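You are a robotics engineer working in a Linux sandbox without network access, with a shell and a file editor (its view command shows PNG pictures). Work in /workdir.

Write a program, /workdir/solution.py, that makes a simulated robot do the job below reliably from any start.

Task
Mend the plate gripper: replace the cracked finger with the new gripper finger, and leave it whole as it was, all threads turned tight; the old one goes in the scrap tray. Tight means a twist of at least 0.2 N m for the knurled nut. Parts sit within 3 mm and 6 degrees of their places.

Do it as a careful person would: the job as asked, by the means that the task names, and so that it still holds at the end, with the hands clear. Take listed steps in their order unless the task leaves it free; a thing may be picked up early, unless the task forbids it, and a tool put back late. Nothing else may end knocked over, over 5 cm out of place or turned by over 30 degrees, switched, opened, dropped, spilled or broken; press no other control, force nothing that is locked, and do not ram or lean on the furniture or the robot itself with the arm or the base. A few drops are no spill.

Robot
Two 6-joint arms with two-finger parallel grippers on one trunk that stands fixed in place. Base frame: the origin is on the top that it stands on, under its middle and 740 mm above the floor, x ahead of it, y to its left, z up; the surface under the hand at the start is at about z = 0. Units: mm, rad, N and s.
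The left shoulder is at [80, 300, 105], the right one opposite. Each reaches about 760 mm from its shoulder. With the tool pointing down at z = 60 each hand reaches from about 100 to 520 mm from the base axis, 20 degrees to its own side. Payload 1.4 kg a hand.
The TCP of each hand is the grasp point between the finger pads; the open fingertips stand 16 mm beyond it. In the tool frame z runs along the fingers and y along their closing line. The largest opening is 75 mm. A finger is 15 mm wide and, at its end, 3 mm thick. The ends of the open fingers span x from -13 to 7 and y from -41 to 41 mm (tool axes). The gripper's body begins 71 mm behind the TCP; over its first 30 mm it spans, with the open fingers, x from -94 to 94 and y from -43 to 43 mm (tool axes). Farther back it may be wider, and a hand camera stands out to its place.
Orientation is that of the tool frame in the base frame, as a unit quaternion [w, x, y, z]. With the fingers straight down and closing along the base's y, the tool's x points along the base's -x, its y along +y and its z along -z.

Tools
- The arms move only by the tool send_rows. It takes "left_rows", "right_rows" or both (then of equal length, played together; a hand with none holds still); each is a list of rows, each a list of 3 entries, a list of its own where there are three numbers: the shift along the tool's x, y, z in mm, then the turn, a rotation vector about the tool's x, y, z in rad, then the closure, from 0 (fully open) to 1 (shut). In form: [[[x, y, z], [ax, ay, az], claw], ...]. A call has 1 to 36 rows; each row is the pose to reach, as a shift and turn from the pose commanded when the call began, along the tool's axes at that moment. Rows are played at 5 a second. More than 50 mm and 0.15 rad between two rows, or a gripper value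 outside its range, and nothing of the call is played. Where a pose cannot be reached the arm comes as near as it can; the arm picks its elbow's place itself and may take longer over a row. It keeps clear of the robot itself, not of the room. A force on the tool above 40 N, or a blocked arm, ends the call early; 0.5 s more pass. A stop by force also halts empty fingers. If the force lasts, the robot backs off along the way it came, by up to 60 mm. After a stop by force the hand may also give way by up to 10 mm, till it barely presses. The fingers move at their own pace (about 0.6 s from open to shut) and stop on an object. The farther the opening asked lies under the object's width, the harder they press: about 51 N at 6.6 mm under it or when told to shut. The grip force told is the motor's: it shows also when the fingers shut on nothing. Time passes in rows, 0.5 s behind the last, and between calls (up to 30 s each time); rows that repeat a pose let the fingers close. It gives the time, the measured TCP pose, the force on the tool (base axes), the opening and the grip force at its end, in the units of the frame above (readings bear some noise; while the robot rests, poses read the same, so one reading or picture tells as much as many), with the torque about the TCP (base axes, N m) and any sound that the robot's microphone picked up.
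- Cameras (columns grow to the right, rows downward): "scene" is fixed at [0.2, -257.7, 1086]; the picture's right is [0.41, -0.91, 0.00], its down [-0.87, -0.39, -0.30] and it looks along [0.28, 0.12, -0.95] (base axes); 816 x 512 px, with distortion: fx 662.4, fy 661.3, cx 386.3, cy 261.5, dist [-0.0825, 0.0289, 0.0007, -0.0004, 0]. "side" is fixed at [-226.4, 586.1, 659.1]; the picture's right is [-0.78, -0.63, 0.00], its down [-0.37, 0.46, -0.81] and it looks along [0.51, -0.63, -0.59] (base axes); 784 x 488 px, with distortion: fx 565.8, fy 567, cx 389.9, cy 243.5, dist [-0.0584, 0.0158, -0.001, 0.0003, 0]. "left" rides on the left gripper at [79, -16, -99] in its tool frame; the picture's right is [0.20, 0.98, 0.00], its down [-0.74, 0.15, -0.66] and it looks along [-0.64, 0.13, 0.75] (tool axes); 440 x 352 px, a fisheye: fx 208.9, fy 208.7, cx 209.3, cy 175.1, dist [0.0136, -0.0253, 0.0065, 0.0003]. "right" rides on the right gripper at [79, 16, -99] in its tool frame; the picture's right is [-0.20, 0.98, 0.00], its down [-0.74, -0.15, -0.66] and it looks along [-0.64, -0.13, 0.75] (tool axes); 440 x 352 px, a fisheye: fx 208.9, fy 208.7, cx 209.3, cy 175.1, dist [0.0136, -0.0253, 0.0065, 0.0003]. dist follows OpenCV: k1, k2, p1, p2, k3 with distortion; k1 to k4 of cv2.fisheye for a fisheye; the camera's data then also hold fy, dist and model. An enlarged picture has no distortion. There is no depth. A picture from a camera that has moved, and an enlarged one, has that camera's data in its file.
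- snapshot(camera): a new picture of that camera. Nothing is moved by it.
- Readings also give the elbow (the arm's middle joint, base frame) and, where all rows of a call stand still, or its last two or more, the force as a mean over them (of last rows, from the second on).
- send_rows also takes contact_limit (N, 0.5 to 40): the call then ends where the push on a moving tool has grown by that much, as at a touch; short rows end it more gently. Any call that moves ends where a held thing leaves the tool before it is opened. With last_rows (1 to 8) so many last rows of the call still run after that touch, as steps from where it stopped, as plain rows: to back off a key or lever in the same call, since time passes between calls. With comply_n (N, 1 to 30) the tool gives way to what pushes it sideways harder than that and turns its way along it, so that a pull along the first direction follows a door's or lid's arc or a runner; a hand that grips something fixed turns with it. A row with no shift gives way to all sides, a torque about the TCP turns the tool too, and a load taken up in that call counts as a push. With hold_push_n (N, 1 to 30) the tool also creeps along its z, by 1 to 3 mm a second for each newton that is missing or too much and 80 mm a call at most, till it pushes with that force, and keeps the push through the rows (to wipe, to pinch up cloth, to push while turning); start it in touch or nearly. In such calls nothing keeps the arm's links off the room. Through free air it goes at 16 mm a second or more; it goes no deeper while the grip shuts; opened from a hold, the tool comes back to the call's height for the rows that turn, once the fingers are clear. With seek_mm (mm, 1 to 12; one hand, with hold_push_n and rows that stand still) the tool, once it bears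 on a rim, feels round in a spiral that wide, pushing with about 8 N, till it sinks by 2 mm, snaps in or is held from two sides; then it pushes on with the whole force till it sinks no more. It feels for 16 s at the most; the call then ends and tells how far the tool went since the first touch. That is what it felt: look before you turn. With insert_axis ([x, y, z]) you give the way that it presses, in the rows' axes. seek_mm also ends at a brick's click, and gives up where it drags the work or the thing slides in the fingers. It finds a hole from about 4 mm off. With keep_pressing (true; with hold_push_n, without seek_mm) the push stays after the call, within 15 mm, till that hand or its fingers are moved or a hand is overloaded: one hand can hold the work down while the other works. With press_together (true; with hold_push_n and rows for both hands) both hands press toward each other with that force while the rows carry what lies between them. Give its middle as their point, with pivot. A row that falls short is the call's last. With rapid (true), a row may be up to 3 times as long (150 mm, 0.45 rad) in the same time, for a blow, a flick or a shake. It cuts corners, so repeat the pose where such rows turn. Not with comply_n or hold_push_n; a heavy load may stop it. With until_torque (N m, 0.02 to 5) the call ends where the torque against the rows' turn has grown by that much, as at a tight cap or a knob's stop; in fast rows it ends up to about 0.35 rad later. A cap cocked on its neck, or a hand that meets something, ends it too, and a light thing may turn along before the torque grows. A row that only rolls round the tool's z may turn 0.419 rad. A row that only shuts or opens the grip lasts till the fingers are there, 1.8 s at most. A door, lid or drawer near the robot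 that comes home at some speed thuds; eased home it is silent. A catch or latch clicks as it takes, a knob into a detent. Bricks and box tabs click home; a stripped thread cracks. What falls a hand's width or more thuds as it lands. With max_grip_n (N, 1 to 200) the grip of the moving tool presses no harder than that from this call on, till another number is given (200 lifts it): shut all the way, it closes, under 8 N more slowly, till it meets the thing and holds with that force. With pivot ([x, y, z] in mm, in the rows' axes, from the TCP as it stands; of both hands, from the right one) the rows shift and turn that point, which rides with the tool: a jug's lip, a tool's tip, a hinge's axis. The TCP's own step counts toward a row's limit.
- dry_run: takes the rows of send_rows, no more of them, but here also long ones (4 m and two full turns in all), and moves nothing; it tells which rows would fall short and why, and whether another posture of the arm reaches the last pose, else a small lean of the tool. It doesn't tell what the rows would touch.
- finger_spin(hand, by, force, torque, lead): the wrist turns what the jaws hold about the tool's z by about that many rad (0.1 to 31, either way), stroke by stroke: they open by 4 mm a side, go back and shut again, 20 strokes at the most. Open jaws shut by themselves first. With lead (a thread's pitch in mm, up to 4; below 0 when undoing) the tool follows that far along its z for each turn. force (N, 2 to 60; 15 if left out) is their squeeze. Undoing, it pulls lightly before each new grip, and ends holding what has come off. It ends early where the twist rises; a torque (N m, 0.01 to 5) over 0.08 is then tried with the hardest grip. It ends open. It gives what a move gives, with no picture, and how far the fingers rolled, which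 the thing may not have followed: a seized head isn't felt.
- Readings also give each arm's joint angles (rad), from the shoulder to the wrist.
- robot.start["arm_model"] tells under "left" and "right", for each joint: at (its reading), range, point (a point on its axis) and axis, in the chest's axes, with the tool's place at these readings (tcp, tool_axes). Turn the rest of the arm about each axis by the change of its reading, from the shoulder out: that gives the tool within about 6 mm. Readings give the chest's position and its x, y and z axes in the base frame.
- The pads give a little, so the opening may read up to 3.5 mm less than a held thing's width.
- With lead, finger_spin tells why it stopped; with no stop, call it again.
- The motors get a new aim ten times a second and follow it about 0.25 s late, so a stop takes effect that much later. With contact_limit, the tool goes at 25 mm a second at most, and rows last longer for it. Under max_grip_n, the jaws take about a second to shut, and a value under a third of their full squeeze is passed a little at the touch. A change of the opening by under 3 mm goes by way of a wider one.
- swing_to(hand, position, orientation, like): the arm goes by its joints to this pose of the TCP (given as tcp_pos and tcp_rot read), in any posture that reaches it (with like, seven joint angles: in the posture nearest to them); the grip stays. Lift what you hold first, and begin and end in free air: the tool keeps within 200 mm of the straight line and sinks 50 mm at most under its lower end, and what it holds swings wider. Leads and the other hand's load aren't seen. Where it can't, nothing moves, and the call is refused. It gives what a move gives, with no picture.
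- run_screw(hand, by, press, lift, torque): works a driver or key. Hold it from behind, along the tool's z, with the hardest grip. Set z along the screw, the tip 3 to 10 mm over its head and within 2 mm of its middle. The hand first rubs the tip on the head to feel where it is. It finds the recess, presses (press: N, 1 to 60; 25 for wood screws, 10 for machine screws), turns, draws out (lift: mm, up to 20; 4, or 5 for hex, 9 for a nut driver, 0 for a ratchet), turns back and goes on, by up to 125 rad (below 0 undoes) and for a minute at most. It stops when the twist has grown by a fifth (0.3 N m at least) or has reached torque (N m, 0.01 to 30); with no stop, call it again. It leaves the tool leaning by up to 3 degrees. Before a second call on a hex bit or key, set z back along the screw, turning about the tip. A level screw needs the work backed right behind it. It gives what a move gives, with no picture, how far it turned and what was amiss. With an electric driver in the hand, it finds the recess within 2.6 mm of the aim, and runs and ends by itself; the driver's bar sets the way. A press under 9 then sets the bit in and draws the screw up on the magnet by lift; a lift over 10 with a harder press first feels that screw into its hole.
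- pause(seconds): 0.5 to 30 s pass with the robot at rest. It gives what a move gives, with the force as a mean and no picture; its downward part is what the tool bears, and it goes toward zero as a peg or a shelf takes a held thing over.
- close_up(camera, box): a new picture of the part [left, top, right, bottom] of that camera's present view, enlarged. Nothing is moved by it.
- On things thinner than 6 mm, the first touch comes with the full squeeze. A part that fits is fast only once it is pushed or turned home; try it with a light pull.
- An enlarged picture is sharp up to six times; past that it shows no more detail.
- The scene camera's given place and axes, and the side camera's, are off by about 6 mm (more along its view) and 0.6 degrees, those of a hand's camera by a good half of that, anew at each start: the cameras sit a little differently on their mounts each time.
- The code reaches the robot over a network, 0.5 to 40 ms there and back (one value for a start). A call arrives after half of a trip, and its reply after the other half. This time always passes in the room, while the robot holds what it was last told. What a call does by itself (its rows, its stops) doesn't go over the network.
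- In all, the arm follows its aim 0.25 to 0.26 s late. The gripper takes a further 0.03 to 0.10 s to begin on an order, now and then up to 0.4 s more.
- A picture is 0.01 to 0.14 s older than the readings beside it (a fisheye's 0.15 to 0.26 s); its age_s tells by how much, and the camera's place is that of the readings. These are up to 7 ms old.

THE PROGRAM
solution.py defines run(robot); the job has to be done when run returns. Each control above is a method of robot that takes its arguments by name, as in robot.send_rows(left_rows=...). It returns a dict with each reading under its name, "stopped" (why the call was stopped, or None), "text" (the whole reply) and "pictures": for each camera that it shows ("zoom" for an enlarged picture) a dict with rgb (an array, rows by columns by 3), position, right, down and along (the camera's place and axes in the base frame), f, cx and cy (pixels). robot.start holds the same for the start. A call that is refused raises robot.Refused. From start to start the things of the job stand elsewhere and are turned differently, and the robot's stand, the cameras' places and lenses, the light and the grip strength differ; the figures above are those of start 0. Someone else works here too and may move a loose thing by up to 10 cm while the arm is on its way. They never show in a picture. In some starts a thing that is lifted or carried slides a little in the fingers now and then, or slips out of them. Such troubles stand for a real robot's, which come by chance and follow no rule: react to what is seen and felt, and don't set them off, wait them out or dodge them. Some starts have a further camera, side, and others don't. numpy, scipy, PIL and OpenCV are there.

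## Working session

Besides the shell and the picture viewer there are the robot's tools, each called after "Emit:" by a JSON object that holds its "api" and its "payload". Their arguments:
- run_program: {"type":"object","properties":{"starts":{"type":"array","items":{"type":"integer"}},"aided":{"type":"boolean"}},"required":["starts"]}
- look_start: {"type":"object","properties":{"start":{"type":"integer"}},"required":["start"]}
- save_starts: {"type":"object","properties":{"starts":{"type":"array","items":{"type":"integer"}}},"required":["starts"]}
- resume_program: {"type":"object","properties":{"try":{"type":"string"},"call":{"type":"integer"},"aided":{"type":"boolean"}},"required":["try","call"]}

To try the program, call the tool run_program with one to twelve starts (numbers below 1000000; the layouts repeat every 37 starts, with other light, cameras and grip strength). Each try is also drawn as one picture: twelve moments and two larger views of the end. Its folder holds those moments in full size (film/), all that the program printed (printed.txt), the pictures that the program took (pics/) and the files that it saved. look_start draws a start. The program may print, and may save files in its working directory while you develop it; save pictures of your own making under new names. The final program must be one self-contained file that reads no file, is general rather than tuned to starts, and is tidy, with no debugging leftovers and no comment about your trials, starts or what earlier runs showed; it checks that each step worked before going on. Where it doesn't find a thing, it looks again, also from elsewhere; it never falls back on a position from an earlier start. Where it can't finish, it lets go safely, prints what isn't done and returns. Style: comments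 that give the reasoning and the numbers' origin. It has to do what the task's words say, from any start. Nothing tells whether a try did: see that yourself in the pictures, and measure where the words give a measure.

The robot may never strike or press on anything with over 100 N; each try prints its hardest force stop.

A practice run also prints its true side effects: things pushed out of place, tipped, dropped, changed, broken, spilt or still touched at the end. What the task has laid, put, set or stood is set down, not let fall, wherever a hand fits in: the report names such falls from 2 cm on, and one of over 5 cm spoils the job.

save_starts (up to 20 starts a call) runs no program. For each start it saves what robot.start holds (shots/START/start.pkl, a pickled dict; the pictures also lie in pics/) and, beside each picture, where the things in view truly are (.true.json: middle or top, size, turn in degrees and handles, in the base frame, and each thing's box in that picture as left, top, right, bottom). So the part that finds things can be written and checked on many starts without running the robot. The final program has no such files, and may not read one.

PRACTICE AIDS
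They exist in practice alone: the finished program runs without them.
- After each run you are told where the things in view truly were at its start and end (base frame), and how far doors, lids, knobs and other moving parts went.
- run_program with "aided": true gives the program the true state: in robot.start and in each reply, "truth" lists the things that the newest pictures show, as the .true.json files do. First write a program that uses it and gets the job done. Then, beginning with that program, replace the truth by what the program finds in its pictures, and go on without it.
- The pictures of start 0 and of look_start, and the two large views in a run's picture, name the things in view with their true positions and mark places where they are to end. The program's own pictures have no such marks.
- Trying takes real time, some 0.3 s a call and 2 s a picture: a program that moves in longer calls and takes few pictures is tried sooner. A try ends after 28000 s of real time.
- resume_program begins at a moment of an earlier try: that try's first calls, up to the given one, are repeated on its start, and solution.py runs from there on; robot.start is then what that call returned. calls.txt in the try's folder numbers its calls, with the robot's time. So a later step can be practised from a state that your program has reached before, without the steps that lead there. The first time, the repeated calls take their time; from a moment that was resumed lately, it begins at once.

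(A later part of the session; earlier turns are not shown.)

```bash
cd /workdir; cat src/e_*.py
```

```text
# ---------------------------------------------------------------- looking

def spots(view, camera, colour, size):
    """The pixels round which a patch of that colour, about size mm wide, is likeliest.
    Light and glare change how far a colour lies from the table's, but hardly in which direction."""
    def tone(rgb):
        logs = np.log(np.asarray(rgb, np.float32) + DARK_LEVEL)
        return logs - 0.75 * logs.mean(-1, keepdims=True)  # brightness counts less than hue

    uv = view.pixels(apply(inv(camera), TABLE_GRID))
    columns, rows = uv[view.shows(uv)].astype(int).T
    way = tone(colour) - tone(TABLE)
    seen = (tone(view.rgb) - tone(np.median(view.rgb[rows, columns], axis=0))) / norm(way)
    along = seen @ unit(way)
    like = np.maximum(np.minimum(along, 1) - norm(seen - along[..., None] * unit(way), axis=-1), 0)
    return peaks(like, size * view.f / camera[2, 3])


def peaks(picture, size):
    soft = cv2.GaussianBlur(picture, (0, 0), max(0.8, size / 3), borderType=cv2.BORDER_CONSTANT)
    width = 2 * int(max(size / 2, 4)) + 1
    rows, columns = np.nonzero((soft >= cv2.dilate(soft, np.ones((width, width)))) & (soft > 0.03))
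    return np.c_[columns, rows][np.argsort(-soft[rows, columns])]


def on_level(view, camera, uv, height):
    """Where the ray of a pixel meets a level plane; camera is the camera's true pose."""
    ray = camera[:3, :3] @ view.rays(uv)[0]
    return camera[:3, 3] + ray * (height - camera[2, 3]) / min(ray[2], -1e-3)


# The part of the table that the arms can work on.
TABLE_GRID = np.array([[x, y, 0] for x in range(80, 561, 20) for y in range(-480, 481, 20)], float)
JAW_ROOM = 18   # 9 mm a side allow for the arm's errors away from the plate gripper
TIGHT_ROOM = 8  # will do for a part that the hand's camera has just measured


class Thing:
    """A shape with its pose in the base frame, or in the tool's while a hand holds it.
    margin is the room to leave for what is not known of its place."""

    def __init__(self, name, solids, spacing, margin=0.0, glossy=False):
        self.name, self.solids, self.shape, self.margin = name, solids, Shape(solids, spacing, glossy), margin
        self.T, self.holder = None, None

    def where(self):
        return self.T if self.holder is None else self.holder.tool() @ self.T

    def centre(self):
        return apply(self.where(), self.shape.middle)


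class Part(Thing):
    """A thing that belongs at pose seat on the plate gripper. It can lie on the table with any of the rolls
    about its x axis, the right way up first. It is held at one of the points holds, with the TCP at one of the
    heights above that, and with one of the yaws; the best of each come first."""

    def __init__(self, name, solids, colour, seat, rolls, holds, heights, yaws):
        super().__init__(name, solids, 2.0, glossy=True)
        self.colour, self.seat, self.holds, self.heights, self.yaws = colour, seat, holds, heights, yaws
        self.stances = [self.lying(roll) for roll in rolls]
        self.unscrewed = 0.0  # of a nut: how far above its seat it is, by the count of its turns

    def lying(self, roll):
        """Its pose with that roll, on the ground, about the origin."""
        rolled = apply(nudge([0, 0, 0, roll, 0, 0]), self.shape.corners)
        return nudge(np.r_[-(rolled.max(0) + rolled.min(0))[:2] / 2, -rolled[:, 2].min(), roll, 0, 0])

    def stance(self):
        """The stance nearest to its present pose."""
        return max(self.stances, key=lambda stance: stance[2, :3] @ self.where()[2, :3])

    def grips(self):
        """The tool's poses on it, in groups that are equally good. A leaning tool reaches farther out and
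        nearer to the arm's base. A part that lies aslant may also be taken upright, and rolls straight in the jaws."""
        square, actual = roll_of(self.stance()), roll_of(self.where())
        rolls = [square] + [actual] * int(abs(wrapped(actual - square)) > 0.15)
        return [[nudge([*hold, -roll, 0, 0]) @ downward((0, 0, height), yaw, lean) for yaw in yaws]
                for hold in self.holds for yaws in self.yaws for lean in (0, 0.25, -0.25, 0.5, -0.5)
                for height in self.heights for roll in rolls]

    def width(self, grip):
        """What the jaws, which are 15 mm wide, hold at that grip."""
        points = apply(inv(grip), self.shape.points)
        return np.ptp(points[np.abs(points[:, 0]) < 7.5, 1])


class Bench:
    """What is known of the things on the table, and the ways of finding out more."""

    def __init__(self, robot):
        self.robot = robot
        self.arms = [Arm(robot, "right"), Arm(robot, "left")]
        self.unit = Thing("plate gripper", unit_solids(), 3.0)
        self.rest = Thing("spares rest", rest_solids(), 3.0, 1)
        self.tray = Thing("scrap tray", tray_solids(), 4.0, 2)
        self.leaflet = Thing("leaflet", leaflet_solids(), 12.0, 6)
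        self.fixtures = Thing("robot", robot_solids(), 50.0, 10)
        self.fixtures.T = np.eye(4)
        # The jaws' tips are 14 mm beyond the TCP: they stay 4.5 mm above the nut's underside and 2 mm
        # above the clamp's. A finger pivots in the jaws unless it is held near its centre of mass;
        # it is held deep in them where there is room below it.
        quarter, ends = np.pi / 2, (0, np.pi)
        self.nut, self.other_nut = [
            Part(name, nut_solids(), KNOB[0], flat(0, y, NUT_SEAT), (0, quarter, np.pi), [(0, 0, 9)], [NUT_GRIP - 9],
                 [np.arange(12) * np.pi / 6]) for name, y in (("knurled nut", 0), ("other knurled nut", SPAN))]
        self.clamp = Part("clamp", clamp_solids(), RED[0], flat(0, 0, CLAMP_SEAT), (0, quarter),
                          [(PIN / 2, 0, CLAMP_THICK / 2)], [11.3], [ends, (quarter, -quarter)])
        self.old, self.new = [
            Part(name, finger_solids(body, pad), body[0], flat(0, 0, FINGER_SEAT), (0, quarter, -quarter, np.pi),
                 [(x, -2, FINGER_THICK / 2) for x in (-57.5, -48, -70)], [3, 10.8], [ends])
            for name, body, pad in (("cracked finger", STEEL, BROWN), ("new finger", WHITE, BLUE))]
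        self.parts = [self.nut, self.clamp, self.old, self.new]
        self.things = [self.unit, self.other_nut, self.fixtures, self.leaflet, self.tray, self.rest] + self.parts
        self.scene = View(robot.start["pictures"]["scene"])
        self.overhead = self.scene.pose  # the scene camera's true pose

    def seat(self, part):
        return self.unit.T @ part.seat

    def on_stud(self, T):
        return norm((T - self.unit.T)[:2, 3]) < 5 and FINGER_SEAT - 5 < T[2, 3] < STUD_TOP + 5

    def seated(self, part, height=0.0):
        """Is it on its stud and its pin, and down to that height? The nut is round, so its yaw doesn't count."""
        off = twist(inv(raised(self.seat(part), height)) @ part.where())
        return norm(off[:2]) < 2.5 and off[2] < 2 and (tilt(part.where()) if part is self.nut else norm(off[3:])) < 0.07

    def standing(self, besides=None):
        return [t for t in self.things if t.T is not None and not t.holder and t is not besides]

    def around(self, camera, subject, arm=None):
        """What may hide the subject or lie behind it, in the axes of an arm's camera or the scene's."""
        back = inv(camera)
        others = [(t.shape, back @ t.where()) for t in self.things
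                  if t.T is not None and t not in (subject, self.fixtures)]
        if arm:
            return others + [(Shape(jaw_solids(arm.opening) + PALM, 500), inv(arm.eye))]
        return others + [(Shape(a.solids(), 500), back) for a in self.arms]

    def picture(self, camera):
        return View(self.robot.snapshot(camera=camera)["pictures"][camera])

    def enlarged(self, points, arm=None, grain=0.67):
        """An enlarged picture of some points, given in the axes of an arm's camera or the scene's, with
        pixels grain mm wide. Finer ones would only show what the solids leave out, such as the nut's knurls."""
        lens = arm.lens if arm else self.scene
        size, uv = np.array(lens.rgb.shape[1::-1]), lens.pixels(points)
        low = np.clip(uv.min(0) - 20, 0, size - 70)
        box = np.r_[low, np.clip(uv.max(0) + 20, low + 70, size)].astype(int).tolist()
        picture = self.robot.close_up(camera=arm.side if arm else "scene", box=box)["pictures"]["zoom"]
        return View(picture, points[:, 2].mean() / grain)

    # -- with the scene camera

    def hunt(self, thing, shape, point, stances, reach):
        """The best fit of a shape within reach mm of a point, at any yaw. A stance is its pose about that point."""
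        back = inv(self.overhead)
        radius = norm(apply(stances[0], shape.corners)[:, :2], axis=1).max()
        view = self.enlarged(apply(back, point + lathe(0, 0, (radius + reach / 2, 0))))
        n = int(np.pi * radius * view.f / (4.5 * norm(apply(back, point)))) + 1  # its ends are within 4.5 px of a guess
        guesses = [back @ flat(*point, 2 * np.pi * k / n) @ stance for stance in stances for k in range(n)]
        # The camera's given place is off by about 8 mm and 0.01 rad until the plate gripper has been seen.
        spread = [20, 20, 8, 0.01, 0.01, 0.2] if thing is self.unit else [20, 20, 2, 0.01, 0.01, 0.2]
        return best_fit(view, shape, guesses, back @ pose(point), reach, spread,
                        self.around(self.overhead, thing), self.overhead[2, :3])

    def search(self, thing, colour, size, mark, reach, shape=None):
        """Finds a thing that stands on the table by a patch of colour, size mm wide, at its point mark."""
        view = self.picture("scene")
        parts = [part.shape for part in self.parts]  # they may lie on it
        others = [other for other in self.around(self.overhead, thing) if other[0] not in parts]
        best, tried = None, 0
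        for uv in spots(view, self.overhead, colour, size):
            point = on_level(view, self.overhead, uv, mark[2])
            hidden = np.isfinite(cast(others, view.rays(uv), self.overhead[2, :3])[0][0])
            if hidden or norm((TABLE_GRID - point)[:, :2], axis=1).min() > 150:
                continue
            fit, tried = self.hunt(thing, shape or thing.shape, point, [pose(-np.array(mark))], reach), tried + 1
            if fit and fit.share > 0.5 and fit.count > 50 and (best is None or fit.share > best.share):
                best = fit
            if tried == 10 or best and best.share > 0.6:
                break
        if best:
            thing.T = self.rested(thing, self.overhead @ best.T)
            if thing is self.unit:
                self.overhead = thing.T @ inv(best.T)
        return best is not None

    def find_unit(self):
        whole = self.unit.solids + [(apply(part.seat, corners), colours) for part in (
            self.old, self.clamp, self.nut, self.other_nut) for corners, colours in part.solids]
        return self.search(self.unit, YELLOW[0], 80, (72, SPAN / 2, 62), 30, Shape(whole, 10))

    def find_leaflet(self):
        return self.search(self.leaflet, PAPER, 250, (-20, 0, 135), 150)

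    def find_tray(self):
        return self.search(self.tray, RED[0], 110, (0, 0, 15), 40)

    def find_rest(self):
        return self.search(self.rest, WHITE[0], 60, (0, 0, 5), 45)

    def find_spare(self):
        if self.find_rest():
            fit = self.hunt(self.new, self.new.shape, self.rest.T[:3, 3] + [0, 0, REST_TOP],
                            self.new.stances[:1], 10)
            if fit and fit.share > 0.4:
                self.new.T = self.overhead @ fit.T
                return True
        return False

    def rested(self, part, T, may_roll=True):
        """Where a part comes to lie that is let down at pose T: its middle sinks as low as it can."""
        if part not in self.parts:
            return flat(*T[:2, 3], 0, heading(T))
        if self.on_stud(T) and T[2, 2] > 0.9:
            return T
        middle, points = apply(T, part.shape.middle), apply(T, part.shape.points)
        aside, level = points[:, :2] - middle[:2], turn([0, 0, heading(T)])
        # Seen from far above, and 2 mm within its outline, lest it is hung on something that it lies next to.
        above = pose((*middle[:2], 1e4))
        rays = unit(np.c_[aside - 2 * unit(aside), np.full(len(points), -1e4)])
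        under = [(t.shape, inv(above) @ t.T) for t in self.standing(part) if t is not self.fixtures]
        ground = np.maximum(1e4 + cast(under, rays, np.array([0, 0, 1]))[0] * rays[:, 2], 0)
        rise, along, across = linprog([1, 0, 0], -np.c_[np.ones(len(points)), aside @ level[:2, :2]], points[:, 2] - ground,
                                      bounds=[(None, None), (-0.6, 0.6), (-0.6 * may_roll, 0.6 * may_roll)]).x
        return pose(middle + [0, 0, rise], turn(level @ np.arctan([across, -along, 0]))) @ pose(-middle) @ T

    def tumbled(self, part, T):
        """The ways in which a part may lie along the line of pose T, also leaning on something."""
        x, y, _ = apply(T, part.shape.middle)
        return [self.rested(part, flat(x, y, 0, heading(T) + yaw) @ part.lying(roll_of(stance) + lean), lean == 0)
                for yaw in (0, np.pi) for stance in part.stances for lean in (0, 0.5, -0.5)]

    def confirm(self, thing, guesses, slant=0.02):
        """The best fit of a thing in the scene's picture, within 12 mm of one of some poses."""
        back = inv(self.overhead)
        frame = back @ flat(*apply(guesses[0], thing.shape.middle), heading(guesses[0]))
        view = self.enlarged(np.vstack([apply(back @ T, thing.shape.corners) for T in guesses]))
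        fit = best_fit(view, thing.shape, [back @ T for T in guesses], frame, 12, [8, 8, 2, slant, slant / 3, 0.1],
                       self.around(self.overhead, thing), self.overhead[2, :3])
        return fit if fit and fit.share > 0.45 and fit.count > len(thing.shape.points) / 12 else None

    def twin(self, part, fit):
        """Is a fit in line with a known part? Then it shows that one, which may have the same shape."""
        known = [other.centre() for other in self.standing(part) if other in self.parts]
        known += [apply(self.unit.T @ flat(0, SPAN, 0) @ other.seat, other.shape.middle) for other in self.parts]
        sight = unit(apply(fit.T, part.shape.middle))
        return norm(np.cross(apply(inv(self.overhead), known), sight), axis=1).min() < 7

    def clues(self, part, near):
        """Points where the scene has changed or shows a part's colour, the nearest to a point first."""
        view, size = self.picture("scene"), np.ptp(part.shape.corners[:, 0]) / 2
        change = norm(np.log((view.rgb + float(DARK_LEVEL)) / (self.first_scene.rgb + float(DARK_LEVEL))), axis=-1)
        uv = np.vstack([peaks(np.minimum(change, 0.5) - 0.08, size * view.f / self.overhead[2, 3]),
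                        spots(view, self.overhead, part.colour, size)])
        points, origin = [near], self.overhead[:3, 3]
        if len(uv):
            depth = cast(self.around(self.overhead, part), view.rays(uv), self.overhead[2, :3])[0]
            rays = view.rays(uv) @ self.overhead[:3, :3].T
            seen = origin + rays * np.minimum(depth, -origin[2] / rays[:, 2])[:, None]
            for point in sorted(seen[seen[:, 2] < 80], key=lambda point: norm(point - near)):
                if norm((np.array(points) - point)[:, :2], axis=1).min() > size / 2:
                    points.append(point)
        return points[:12]

    def find_part(self, part, last):
        """Finds a part that was last at that pose: it may have fallen or been moved."""
        fits = [self.confirm(part, [self.seat(part)])] if norm((last - self.unit.T)[:2, 3]) < 30 else []
        for point in self.clues(part, apply(last, part.shape.middle)):
            if any(fit and fit.share > 0.75 for fit in fits):
                break
            level = self.rested(part, flat(*point, heading(last)) @ part.stances[0])
            point = np.r_[point[:2], apply(level, part.shape.middle)[2] - part.shape.middle[2]]
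            fit = self.hunt(part, part.shape, point, part.stances, 10 + np.ptp(part.shape.corners[:, 0]) / 4)
            for _ in range(2):  # how it can lie depends on where it is, which the first round has told better
                if fit and fit.share > 0.3:
                    fit = self.confirm(part, self.tumbled(part, self.overhead @ fit.T), 0.2)
                    fits += [fit] if fit and not self.twin(part, fit) else []
        best = max(filter(None, fits), key=lambda fit: fit.share * np.sqrt(fit.count), default=None)
        if best:
            part.T = self.overhead @ best.T
        return best is not None

    # -- with a hand's camera

    def calibrate_eye(self, arm):
        """Finds the hand camera's place on its mount from the outline of the open jaws."""
        given = inv(arm.eye)
        view = self.enlarged(apply(given, [[0, -45, -25], [0, 45, -25], [-30, 0, 0], [30, 0, 20]]), arm, 0.5)
        jaws, palm = Shape(jaw_solids(75), 2), [(Shape(PALM, 500), given)]
        # It is off by about 2 mm across its view and 5 mm along it, which is 4 % of the jaws' distance.
        guess = slide(Outline(view, jaws, given, palm, -given[:3, 2]), given, 0.08, scales=np.arange(0.85, 1.16, 0.03))
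        fit = Fit([view], jaws, guess, given, [2.5, 2.5, 6] + [0.006] * 3, np.eye(4), palm, -given[:3, 2])
        if fit.share > 0.75:  # one jaw alone would give a half
            arm.eye = inv(fit.T)
        return fit.share > 0.75

    def locate(self, arm, close_views):
        """Corrects the arm's pose by the plate gripper, which is screwed down and level."""
        camera = arm.camera()
        prior = inv(camera) @ self.unit.T
        others, up = self.around(camera, self.unit, arm), prior[:3, 2]
        if len(Outline(arm.lens, self.unit.shape, prior, others, up).points) < 200:
            return False
        view = self.picture(arm.side)
        outline = Outline(view, self.unit.shape, prior, others, up)
        # An arm's readings are up to 6 degrees off at first, and under 2 once it has seen the unit.
        searches = [(0.04,)] * arm.calibrated + [(0.16, (-0.08, 0, 0.08), (0.93, 1, 1.07))]
        for search in searches:
            fit = Fit([view] + close_views, self.unit.shape, slide(outline, prior, *search), prior,
                      [20] * 3 + [0.1] * 3, prior, others, up)
            if fit.share > 0.55:
                tool = self.unit.T @ inv(fit.T) @ inv(arm.eye)
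                G = adjoint(pose(-tool[:3, 3]) @ self.unit.T)
                arm.learn(tool, G @ inv(fit.info + np.eye(6) * 1e-3) @ G.T + np.diag([0.1] * 3 + [0.001] * 3) ** 2)
                return True
        return False

    def measure(self, arm, thing, view):
        """Fits a thing to the hand's picture, near where it is thought to lie or to be held."""
        camera = arm.camera()
        T, prior = inv(camera) @ thing.where(), None
        # The picture tells little of a small part's distance, so what is known besides has to fix that.
        if thing.holder:  # it may have slid a little along the pads or pivoted between them
            frame, prior = inv(arm.eye) @ nudge([0, 0, 0, np.pi / 2, 0, 0]), inv(arm.eye) @ thing.held
            spread = [3, 1, 1, 0.03, 0.03, 0.03] if thing is self.nut else [3, 1.5, 1.5, 0.04, 0.04, 0.15]
        elif self.on_stud(thing.T):
            frame, prior, spread = T, T, [0.6, 0.6, 4, 0.03, 0.03, 0.05]
        else:
            frame, spread = inv(camera) @ pose(thing.centre()), [8, 8, 1, 0.02, 0.02, 0.15]
        step = 3 / norm(np.ptp(thing.shape.corners, axis=0) / 2)  # moves its ends by 3 mm
        turns = [0] if thing is self.nut else range(-4, 5)
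        guesses = [frame @ flat(0, 0, 0, k * step) @ inv(frame) @ T for k in turns]
        others, up = self.around(camera, thing, arm), camera[2, :3]
        fit = best_fit(view, thing.shape, guesses, frame, 12, spread, others, up, prior)
        if thing in self.parts and not (fit and fit.share > (0.45 if thing is self.nut else 0.8)):
            # It may have slid or tumbled farther. That is believed where it fits the picture much better.
            free = best_fit(view, thing.shape, guesses, frame, 12, [10] * 3 + [0.2] * 3, others, up)
            if free and (not fit or free.share > fit.share + 0.12 and free.count > fit.count):
                fit, thing.held = free, arm.eye @ free.T
        if fit is None or fit.share < 0.45:
            return False
        thing.T = (arm.eye if thing.holder else camera) @ fit.T
        return True

    def look(self, arm, thing=None):
        """Sets an arm, and a thing, right by the hand's camera; tells whether that or else the unit was seen."""
        arm.read(self.robot.pause(seconds=0.5))  # the arm creeps on by up to 2 mm after a move
        if not thing:
            return self.locate(arm, [])
        view = self.enlarged(apply(inv(arm.camera()) @ thing.where(), thing.shape.corners), arm, 0.5 + thing.margin / 3)
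        self.locate(arm, [view])
        return self.measure(arm, thing, view)
```

```bash
cd /workdir; cat src/f_*.py src/g_*.py
```

```text
# ---------------------------------------------------------------- getting about

HOVER = 30  # a hand looks from this far above its work: the jaws' tips then clear a part by 10 mm or more
FLOAT = 10  # a deep grip's tips touch the ground 6 mm before the part does
# What a plan leaves unused of each joint's range, for corrections by the camera (rad).
SPARE_RANGE = np.array([0.05, 0.05, 0.1, 0.02, 0.05, 0.15])


class Planner(Bench):
    """Chooses grips, places and routes that keep the hand clear of everything."""

    def room(self, points, besides=None):
        """How far some points keep from the things that stand about, up to 50 mm; the table doesn't count."""
        return min(t.shape.room(apply(inv(t.T), points), 50 + t.margin) - t.margin for t in self.standing(besides))

    def clear(self, arm, tool, opening, part):
        """Can the hand be there, on that part, with its joints and its jaws free?"""
        outward = unit((tool[:3, 3] - arm.base)[:2]) @ tool[:2, 2]
        # A quick test first: upright, the tool reaches 450 mm from the arm's base; leaning, 350 mm a rad more.
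        if (tool[2, 2] > -0.4 or arm.distance(tool[:3, 3]) > 460 + 400 * outward
                or abs(wrapped(arm.bearing(tool[:3, 3]) - heading(tool) + np.pi)) > 2.2):
            return False
        q, points = arm.joints(tool), apply(tool, arm.hull(opening))
        return (q is not None and (np.minimum(q - arm.low, arm.high - q) > SPARE_RANGE).all()
                and min(points[:, 2].min(), self.room(points, part)) > 1)

    def serves(self, arm, part, grip, T, jaw_room=JAW_ROOM):
        """Can that arm hold the part so at pose T, lift it straight off, and get away from the tall things?"""
        opening = part.width(grip) + jaw_room
        return (all(self.clear(arm, raised(T @ grip, height), opening, part) for height in (0, self.lift_off(T)))
                and self.room(apply(raised(T @ grip, 100), arm.hull(opening)), part) > jaw_room)

    def on_table(self, part):
        return not part.holder and self.room(apply(part.T, part.shape.points), part) > 10 and part.centre()[2] < 16

    def lift_off(self, T):
        """How far a part at pose T has to rise to be free of the stud or the ground."""
        return STUD_TOP + 5 - T[2, 3] if self.on_stud(T) else 15

    def free_places(self, part, near):
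        """Poses on the bare table, with 35 mm all round for the jaws. Those near a point come first, unless
        they are within 250 mm of an arm's base or of the post, or over 390 mm out: a hand is cramped there."""
        reach = np.min([norm(TABLE_GRID - arm.base, axis=1) for arm in self.arms], axis=0)
        cramped = np.max([0 * reach, 250 - reach, 250 - norm(TABLE_GRID, axis=1), reach - 390], axis=0)
        for point in TABLE_GRID[np.argsort(norm((TABLE_GRID - near)[:, :2], axis=1) + 10 * cramped)]:
            if self.room(point[None] + [0, 0, 3], part) > 45:
                for yaw in np.array([0, 1, -1, 2, -2, 3, -3, 4, -4, 5, -5, 6]) * np.pi / 6:
                    T = flat(*point, heading(part.where()) + yaw) @ part.stance()
                    if self.room(apply(T, part.shape.points), part) > 35:
                        yield T

    def options(self, part):
        """All ways of holding a part: the best grips first, each with the nearer arm first."""
        arms = sorted(self.arms, key=lambda arm: arm.distance(self.unit.T[:3, 3]))
        return [(arm, grip) for group in part.grips() for arm in arms for grip in group]

    def plan(self, part, goals, float_by):
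        """An arm, a grip and the pose to take the part to: a goal, or else a place on the table from
        which another grip or the other arm gets it there. The jaws may let go float_by above a goal."""
        def reaching(options, T, height=0, jaw_room=JAW_ROOM):
            return (option for option in options if self.serves(option[0], part, option[1], raised(T, height), jaw_room))

        options, givers = self.options(part), []
        for jaw_room in (JAW_ROOM, TIGHT_ROOM):
            for giver in [(part.holder, inv(part.T))] if part.holder else reaching(options, part.T, 0, jaw_room):
                givers.append(giver)
                for goal in goals:
                    if any(reaching([giver], goal, float_by)):
                        return giver + (goal, True)
            if givers:
                break
        else:
            raise Trouble("no hand gets at the %s" % part.name)
        takers = [option for option in options if any(any(reaching([option], goal, float_by)) for goal in goals[:12])]
        between = (part.centre() + apply(goals[0], part.shape.middle)) / 2
        for place in islice(self.free_places(part, between), 1500) if takers else ():
            giver = next(reaching(givers[:12], place, FLOAT), None)
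            if giver and any(reaching(takers[:12], place)):
                return giver + (place, False)
        raise Trouble("no way was found to carry the %s" % part.name)

    def route(self, arm, goal, need=14):
        """Joint angles of the lowest free way to a pose: up, across and down, and where something tall is in
        the way, round it at a fixed distance from the arm's base. Friction lets a fast hand stray by some
        8 mm, for which it needs room; twice as much if the arm has not seen the unit yet."""
        points = arm.hull(arm.opening)
        if arm.load:
            points = np.vstack([points, apply(arm.load.T, arm.load.shape.points[::3])])
        need = min(need * (2 - arm.calibrated), self.room(apply(raised(arm.tool(), 190 - arm.height()), points)) - 3)

        def drawn_in(T, radius):
            return pose(unit((T[:3, 3] - arm.base) * [1, 1, 0]) * (radius - arm.distance(T[:3, 3]))) @ T

        def free(q):
            placed = apply(arm.tool(q), points)
            return min(placed[:, 2].min(), self.room(placed)) > need

        start, last = arm.tool(), arm.joints(goal)
        last = arm.joints(goal, lean=True) if last is None else last
        for radius in (None, 220, 320) if last is not None else ():
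            for height in np.arange(min(start[2, 3], goal[2, 3]), 190, 10):
                ends = [raised(T, max(height - T[2, 3], 0)) for T in (start, goal)]
                poses = [ends[0]] + [drawn_in(T, radius) for T in ends if radius] + [ends[1]]
                corners = [arm.joints(T, arm.q if k < len(poses) / 2 else last, True) for k, T in enumerate(poses)]
                if all(q is not None and free(q) for q in corners) and all(
                        free(q) for a, b in zip(corners, corners[1:]) for q in arm.between(a, b, 20)):
                    return corners + [last]
        return None

    def travel(self, arm, goal):
        corners, step = self.route(arm, goal), 24 if arm.load else 36
        if corners is None:  # a narrow way is taken slowly
            corners, step = self.route(arm, goal, 3), 12
        if corners is None:
            raise Trouble("the %s hand has no free way" % arm.side)
        # The arm follows 0.25 s late: it is given a row more at each corner, so as not to cut it.
        if arm.follow([q for a, b in zip([arm.q] + corners, corners) for q in arm.between(a, b, step) + [b]]):
            raise Lost(None)

    def park(self, arm, bearings=(1.4, 1.0, 0.6, 0.3, 0)):
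        """Swings an arm out to its own side as far as it can, where it hides little and leaves the other one room."""
        for bearing in np.sign(arm.base[1]) * np.array(bearings):
            goal = flat(*arm.base, bearing) @ downward((220, 0, 130))
            if norm(gap(arm.tool(), goal)[:3]) < 30:
                return
            if self.route(arm, goal):
                return self.travel(arm, goal)

    def use(self, arm):
        """Makes way for an arm. The first time, it finds out how its camera and its joints are off."""
        for other in self.arms:
            if other is not arm:
                self.park(other)
        bearing = arm.bearing(self.unit.T[:3, 3])
        reach = np.clip(arm.distance(self.unit.T[:3, 3]) - 30, 220, 330)
        eye_known = arm.calibrated
        for aside, back in ((0, 0), (0.25, 30), (-0.25, 30), (0, 70)):
            if arm.calibrated:
                return
            eye_known = eye_known or self.calibrate_eye(arm)
            self.travel(arm, flat(*arm.base, bearing + aside) @ downward((reach - back, 0, 135), -2 * aside))
            arm.calibrated = eye_known and self.look(arm)
        if not arm.calibrated:
            raise Trouble("the %s hand's camera doesn't find the plate gripper" % arm.side)

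    def survey(self):
        """Finds everything with the scene camera, the arms first drawn in and then swung aside."""
        for arm in self.arms:
            arm.go(flat(*arm.base, arm.bearing(arm.tool()[:3, 3])) @ downward((220, 0, 135)), 150)
        self.find_unit()
        self.find_leaflet()
        for arm in self.arms:
            self.park(arm)
        if self.unit.T is None and not self.find_unit():
            raise Trouble("the plate gripper was not found")
        for part in (self.nut, self.other_nut, self.clamp, self.old):
            part.T = self.seat(part)
        if self.leaflet.T is None:
            self.find_leaflet()
        for find, thing in ((self.find_tray, self.tray), (self.find_spare, self.new)):
            self.look_for(thing, find)
        self.first_scene = self.picture("scene")

    def look_for(self, thing, find):
        """Tries to find a thing, and again with the arms elsewhere, as they may hide it or shade it."""
        for bearings in ((), (2.0, 0.6), (0.3, 1.0)):
            for arm in self.arms:
                self.park(arm, bearings)
            if find():
                return
        raise Trouble("the %s was not found" % thing.name)

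    def review(self, lost):
        """With the arms out of the way, finds the lost thing again, and whatever else has moved."""
        loose = [t for t in self.standing() if t is lost or t in (self.leaflet, self.tray, self.rest)
                 or t in self.parts and not self.on_stud(t.T)]
        last = {thing: thing.T for thing in loose}
        if lost in loose and lost in self.parts:
            lost.T = None
        for arm in self.arms:
            if arm.height() < 110:
                arm.go(raised(arm.tool(), 30), 40)
            self.park(arm)
        for thing in loose:
            if thing.T is not None:
                fit = self.confirm(thing, [self.rested(thing, thing.T), thing.T])
                thing.T = self.overhead @ fit.T if fit else None
        finders = {self.leaflet: self.find_leaflet, self.tray: self.find_tray, self.rest: self.find_rest}
        for thing in loose:
            find = finders.get(thing, lambda: self.find_part(thing, last[thing]))
            try:
                if thing.T is None:
                    self.look_for(thing, find) if thing is lost else find()
            finally:
                if thing.T is None:  # it may just be hidden; a hand looks again before it touches it
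                    thing.T = last[thing]


# ---------------------------------------------------------------- handling parts

class Handler(Planner):
    """Takes parts up, carries them and puts them down or on, looking before and after each move."""

    def expect(self, arm, thing):
        if not self.look(arm, thing):
            raise Lost(thing)

    def take(self, arm, part, grip):
        """Notes that the shut jaws hold a part. They have drawn it to their middle, and rolled it square
        to the nearest faces that are as far apart as they are."""
        hold = min(part.holds, key=lambda hold: norm(hold - grip[:3, 3]))
        part.T, part.holder = inv(arm.tool()) @ part.T, arm
        part.T[1, 3] -= apply(part.T, hold)[1]
        askew = wrapped(4 * roll_of(grip @ downward((0, 0, 0))) * np.sign(-grip[0, 0])) / 4
        if part is not self.nut and abs(askew) > 0.1:
            rolled = [part.T @ nudge([*hold, roll, 0, 0]) @ pose(-np.array(hold))
                      for roll in (askew, askew - np.sign(askew) * np.pi / 2)]
            part.T = min(rolled, key=lambda T: abs(part.width(inv(T)) - arm.opening))
        part.held, arm.load, arm.held_width = part.T, part, arm.opening

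    def let_go(self, arm, jaw_room=JAW_ROOM):
        part = arm.load
        part.T, part.holder, arm.load = part.where(), None, None
        arm.relax()
        arm.grip(arm.opening + jaw_room)

    def grasp(self, arm, part, grip):
        self.use(arm)
        width = part.width(grip)
        opening = width + (JAW_ROOM if self.serves(arm, part, grip, part.T) else TIGHT_ROOM)
        arm.grip(opening)
        self.travel(arm, backed(part.T @ grip, HOVER))
        for _ in range(3):
            self.expect(arm, part)
            above = backed(part.T @ grip, HOVER - 8)
            aside = norm(twist(inv(above) @ arm.tool())[:2])
            arm.go(above)
            if aside < 4:  # else the picture was taken too far aside to trust
                break
        goal = part.T @ grip
        if arm.go(goal, 40) or arm.height() > goal[2, 3] + 6:  # a jaw has landed on something
            raise Lost(part)
        arm.settle(goal, 1.0)
        arm.grip(0)
        if not CLAMP_THICK - PAD_GIVE < arm.opening < width + PAD_GIVE:  # no part is thinner than the clamp
            arm.grip(opening)
            raise Lost(part)
        self.take(arm, part, grip)

    def pick(self, arm, part, grip):
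        self.grasp(arm, part, grip)
        arm.go(raised(arm.tool(), self.lift_off(part.where()) + 3), 30)
        self.look(arm, part)

    def lay(self, arm, part, goal, end=None):
        """Sets the held part down on a level surface, from where it may tip on to pose end."""
        self.travel(arm, raised(goal @ inv(part.T), 22))
        self.look(arm, part)
        tool = goal @ inv(part.T)
        tips = apply(tool, arm.hull(arm.opening))[:, 2].min()
        # Aimed 3 mm too low, which is about 3 N on this soft arm, so that it surely touches.
        arm.go(raised(tool, max(apply(goal, part.shape.corners)[:, 2].min() - tips, 0) - 3), 30, hold=2)
        self.let_go(arm, JAW_ROOM * (1 if end is None else 2))
        part.T = goal if end is None else end
        arm.go(backed(tool, HOVER))
        self.expect(arm, part)

    def lower(self, arm, part, seat, top, aim, enough):
        """Lowers the held part over a pin whose top is at that height; tells whether it got under enough.
        A pin's chamfer catches 1.8 mm, and the gears' play may leave the hand farther off than that. The arm
        is too soft to slide a part about on the pin, but for its wrist, so it lifts it and aims anew by the picture."""
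        allowance = np.zeros(6)
        for attempt in range(5):
            for height in [top + 3, aim][attempt == 0:]:
                arm.go(moved(raised(seat, height - seat[2, 3]), allowance) @ inv(part.T), 20)
            if attempt:
                arm.rock(0.06)  # moves the part by 3 mm to each side
            self.look(arm, part)
            at = part.where()
            if at[2, 3] < enough:
                return True
            if abs(at[2, 3] - top) < 9:  # it stands on the pin, which tells its distance from the camera
                ray = at[:3, 3] - arm.camera()[:3, 3]
                at = pose(ray * (np.clip(at[2, 3], top, top + 2) - at[2, 3]) / ray[2]) @ at
                part.T = part.held = inv(arm.tool()) @ at
            allowance = np.clip(allowance + 0.7 * gap(at, seat) * [1, 1, 0, 0, 0, 1], -4, 4)
        return False

    def insert(self, arm, part, seat):
        """Lowers the held part over the stud, by the sight of both in one picture; tells whether it went on."""
        def above_stud(height):
            return raised(seat, STUD_TOP + height - seat[2, 3]) @ inv(part.T)

        self.travel(arm, above_stud(14))
        for height in (5, 3):
            if not (self.look(arm, part) or self.look(arm, part)):
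                return False
            arm.go(above_stud(height), 20)
        # The soft arm presses with about 1 N for each mm that it is aimed too low. The nut stops on its thread.
        if self.lower(arm, part, seat, STUD_TOP, STUD_TOP - 7, STUD_TOP - 3.5) and (
                part is self.nut or self.lower(arm, part, seat, PIN_TOP, seat[2, 3] - 5, seat[2, 3] + 3)):
            return True
        arm.go(above_stud(10), 30)
        return False

    def bring(self, part, goals, float_by):
        """Gets a part into a hand that can take it to one of the goals; gives the arm and that goal."""
        for _ in range(5):
            arm, grip, goal, final = self.plan(part, goals, float_by)
            if not part.holder:
                self.pick(arm, part, grip)
                if norm(twist(grip @ part.T)[3:]) > 0.2:  # it has rolled or pivoted in the jaws
                    raise Lost(None)
            if final:
                return arm, goal
            self.lay(arm, part, goal)
        raise Trouble("no way was found to carry the %s" % part.name)

    def set_aside(self, part):
        arm, goal = self.bring(part, list(islice(self.free_places(part, part.centre()), 300)), FLOAT)
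        self.lay(arm, part, goal)

    def tip_over(self, part):
        """Gives a part a quarter turn towards the right way up: it is set down tilted past its balance.
        That is at 0.5 rad for a finger on its edge, and at 0.9 and 1.0 for the nut on its side and on its head."""
        roll, stance = roll_of(part.stance()), part.stance()
        way, angle = -np.sign(roll), 0.95 if abs(roll) < 2 else 1.2
        places = [T @ inv(stance) for T in islice(self.free_places(part, part.centre()), 300)]
        arm, goal = self.bring(part, [T @ part.lying(roll + way * angle) for T in places], FLOAT)
        self.lay(arm, part, goal, goal @ inv(part.lying(roll + way * angle)) @ part.lying(roll + way * np.pi / 2))

    def page_turn(self, T, grip):
        """The tool's poses that raise a finger at pose T by its head till it hangs, and lay it over on its tip."""
        start, length = T @ grip, grip[0, 3] + 135  # to the tip
        way = -T[:3, 0]  # towards the tip
        axis = np.cross([0, 0, 1], way)
        return [moved(start, np.r_[length * (way * max(-np.cos(a), 0) + [0, 0, np.sin(a)]),
                                   axis * np.clip(a - np.pi / 2 + 0.5, 0, 1)]) for a in np.linspace(0, np.pi, 40)]

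    def turn_over(self, part):
        """Turns a finger that lies upside down like a page: held lightly by its head, it pivots in the jaws."""
        grips = [nudge([-10, 0, FINGER_THICK / 2, np.pi, 0, 0]) @ downward((0, 0, 10.8), yaw, lean)
                 for yaw, lean in ((0, -0.5), (np.pi, 0.5))]

        def ways(T):
            return ((arm, grip) for arm in self.arms for grip in grips if all(
                self.clear(arm, tool, part.width(grip) + JAW_ROOM, part) for tool in self.page_turn(T, grip)[::13]))

        if not (self.on_table(part) and any(ways(part.T))):
            places = islice((T for T in self.free_places(part, part.centre()) if any(ways(T))), 40)
            arm, goal = self.bring(part, list(places), FLOAT)
            return self.lay(arm, part, goal)
        arm, grip = next(ways(part.T))
        self.grasp(arm, part, grip)
        T = part.where()
        path = self.page_turn(T, inv(part.T))
        arm.send([], 3, max_grip_n=GRIP_TEST[0])
        try:
            arm.follow(arm.through(path), 2)
            self.let_go(arm)
        finally:
            arm.send([], 1, max_grip_n=200)
        part.T = self.rested(part, T @ nudge([-145, 0, FINGER_THICK, 0, np.pi, 0]) @ pose((-10, 0, 0)))
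        arm.go(backed(path[-1], HOVER))
        self.expect(arm, part)

    def right(self, part):
        """One step towards getting a part the right way up."""
        upside_down = abs(roll_of(part.stance())) > 2
        self.turn_over(part) if upside_down and part is not self.nut else self.tip_over(part)


GRIP_TEST = [8]
```

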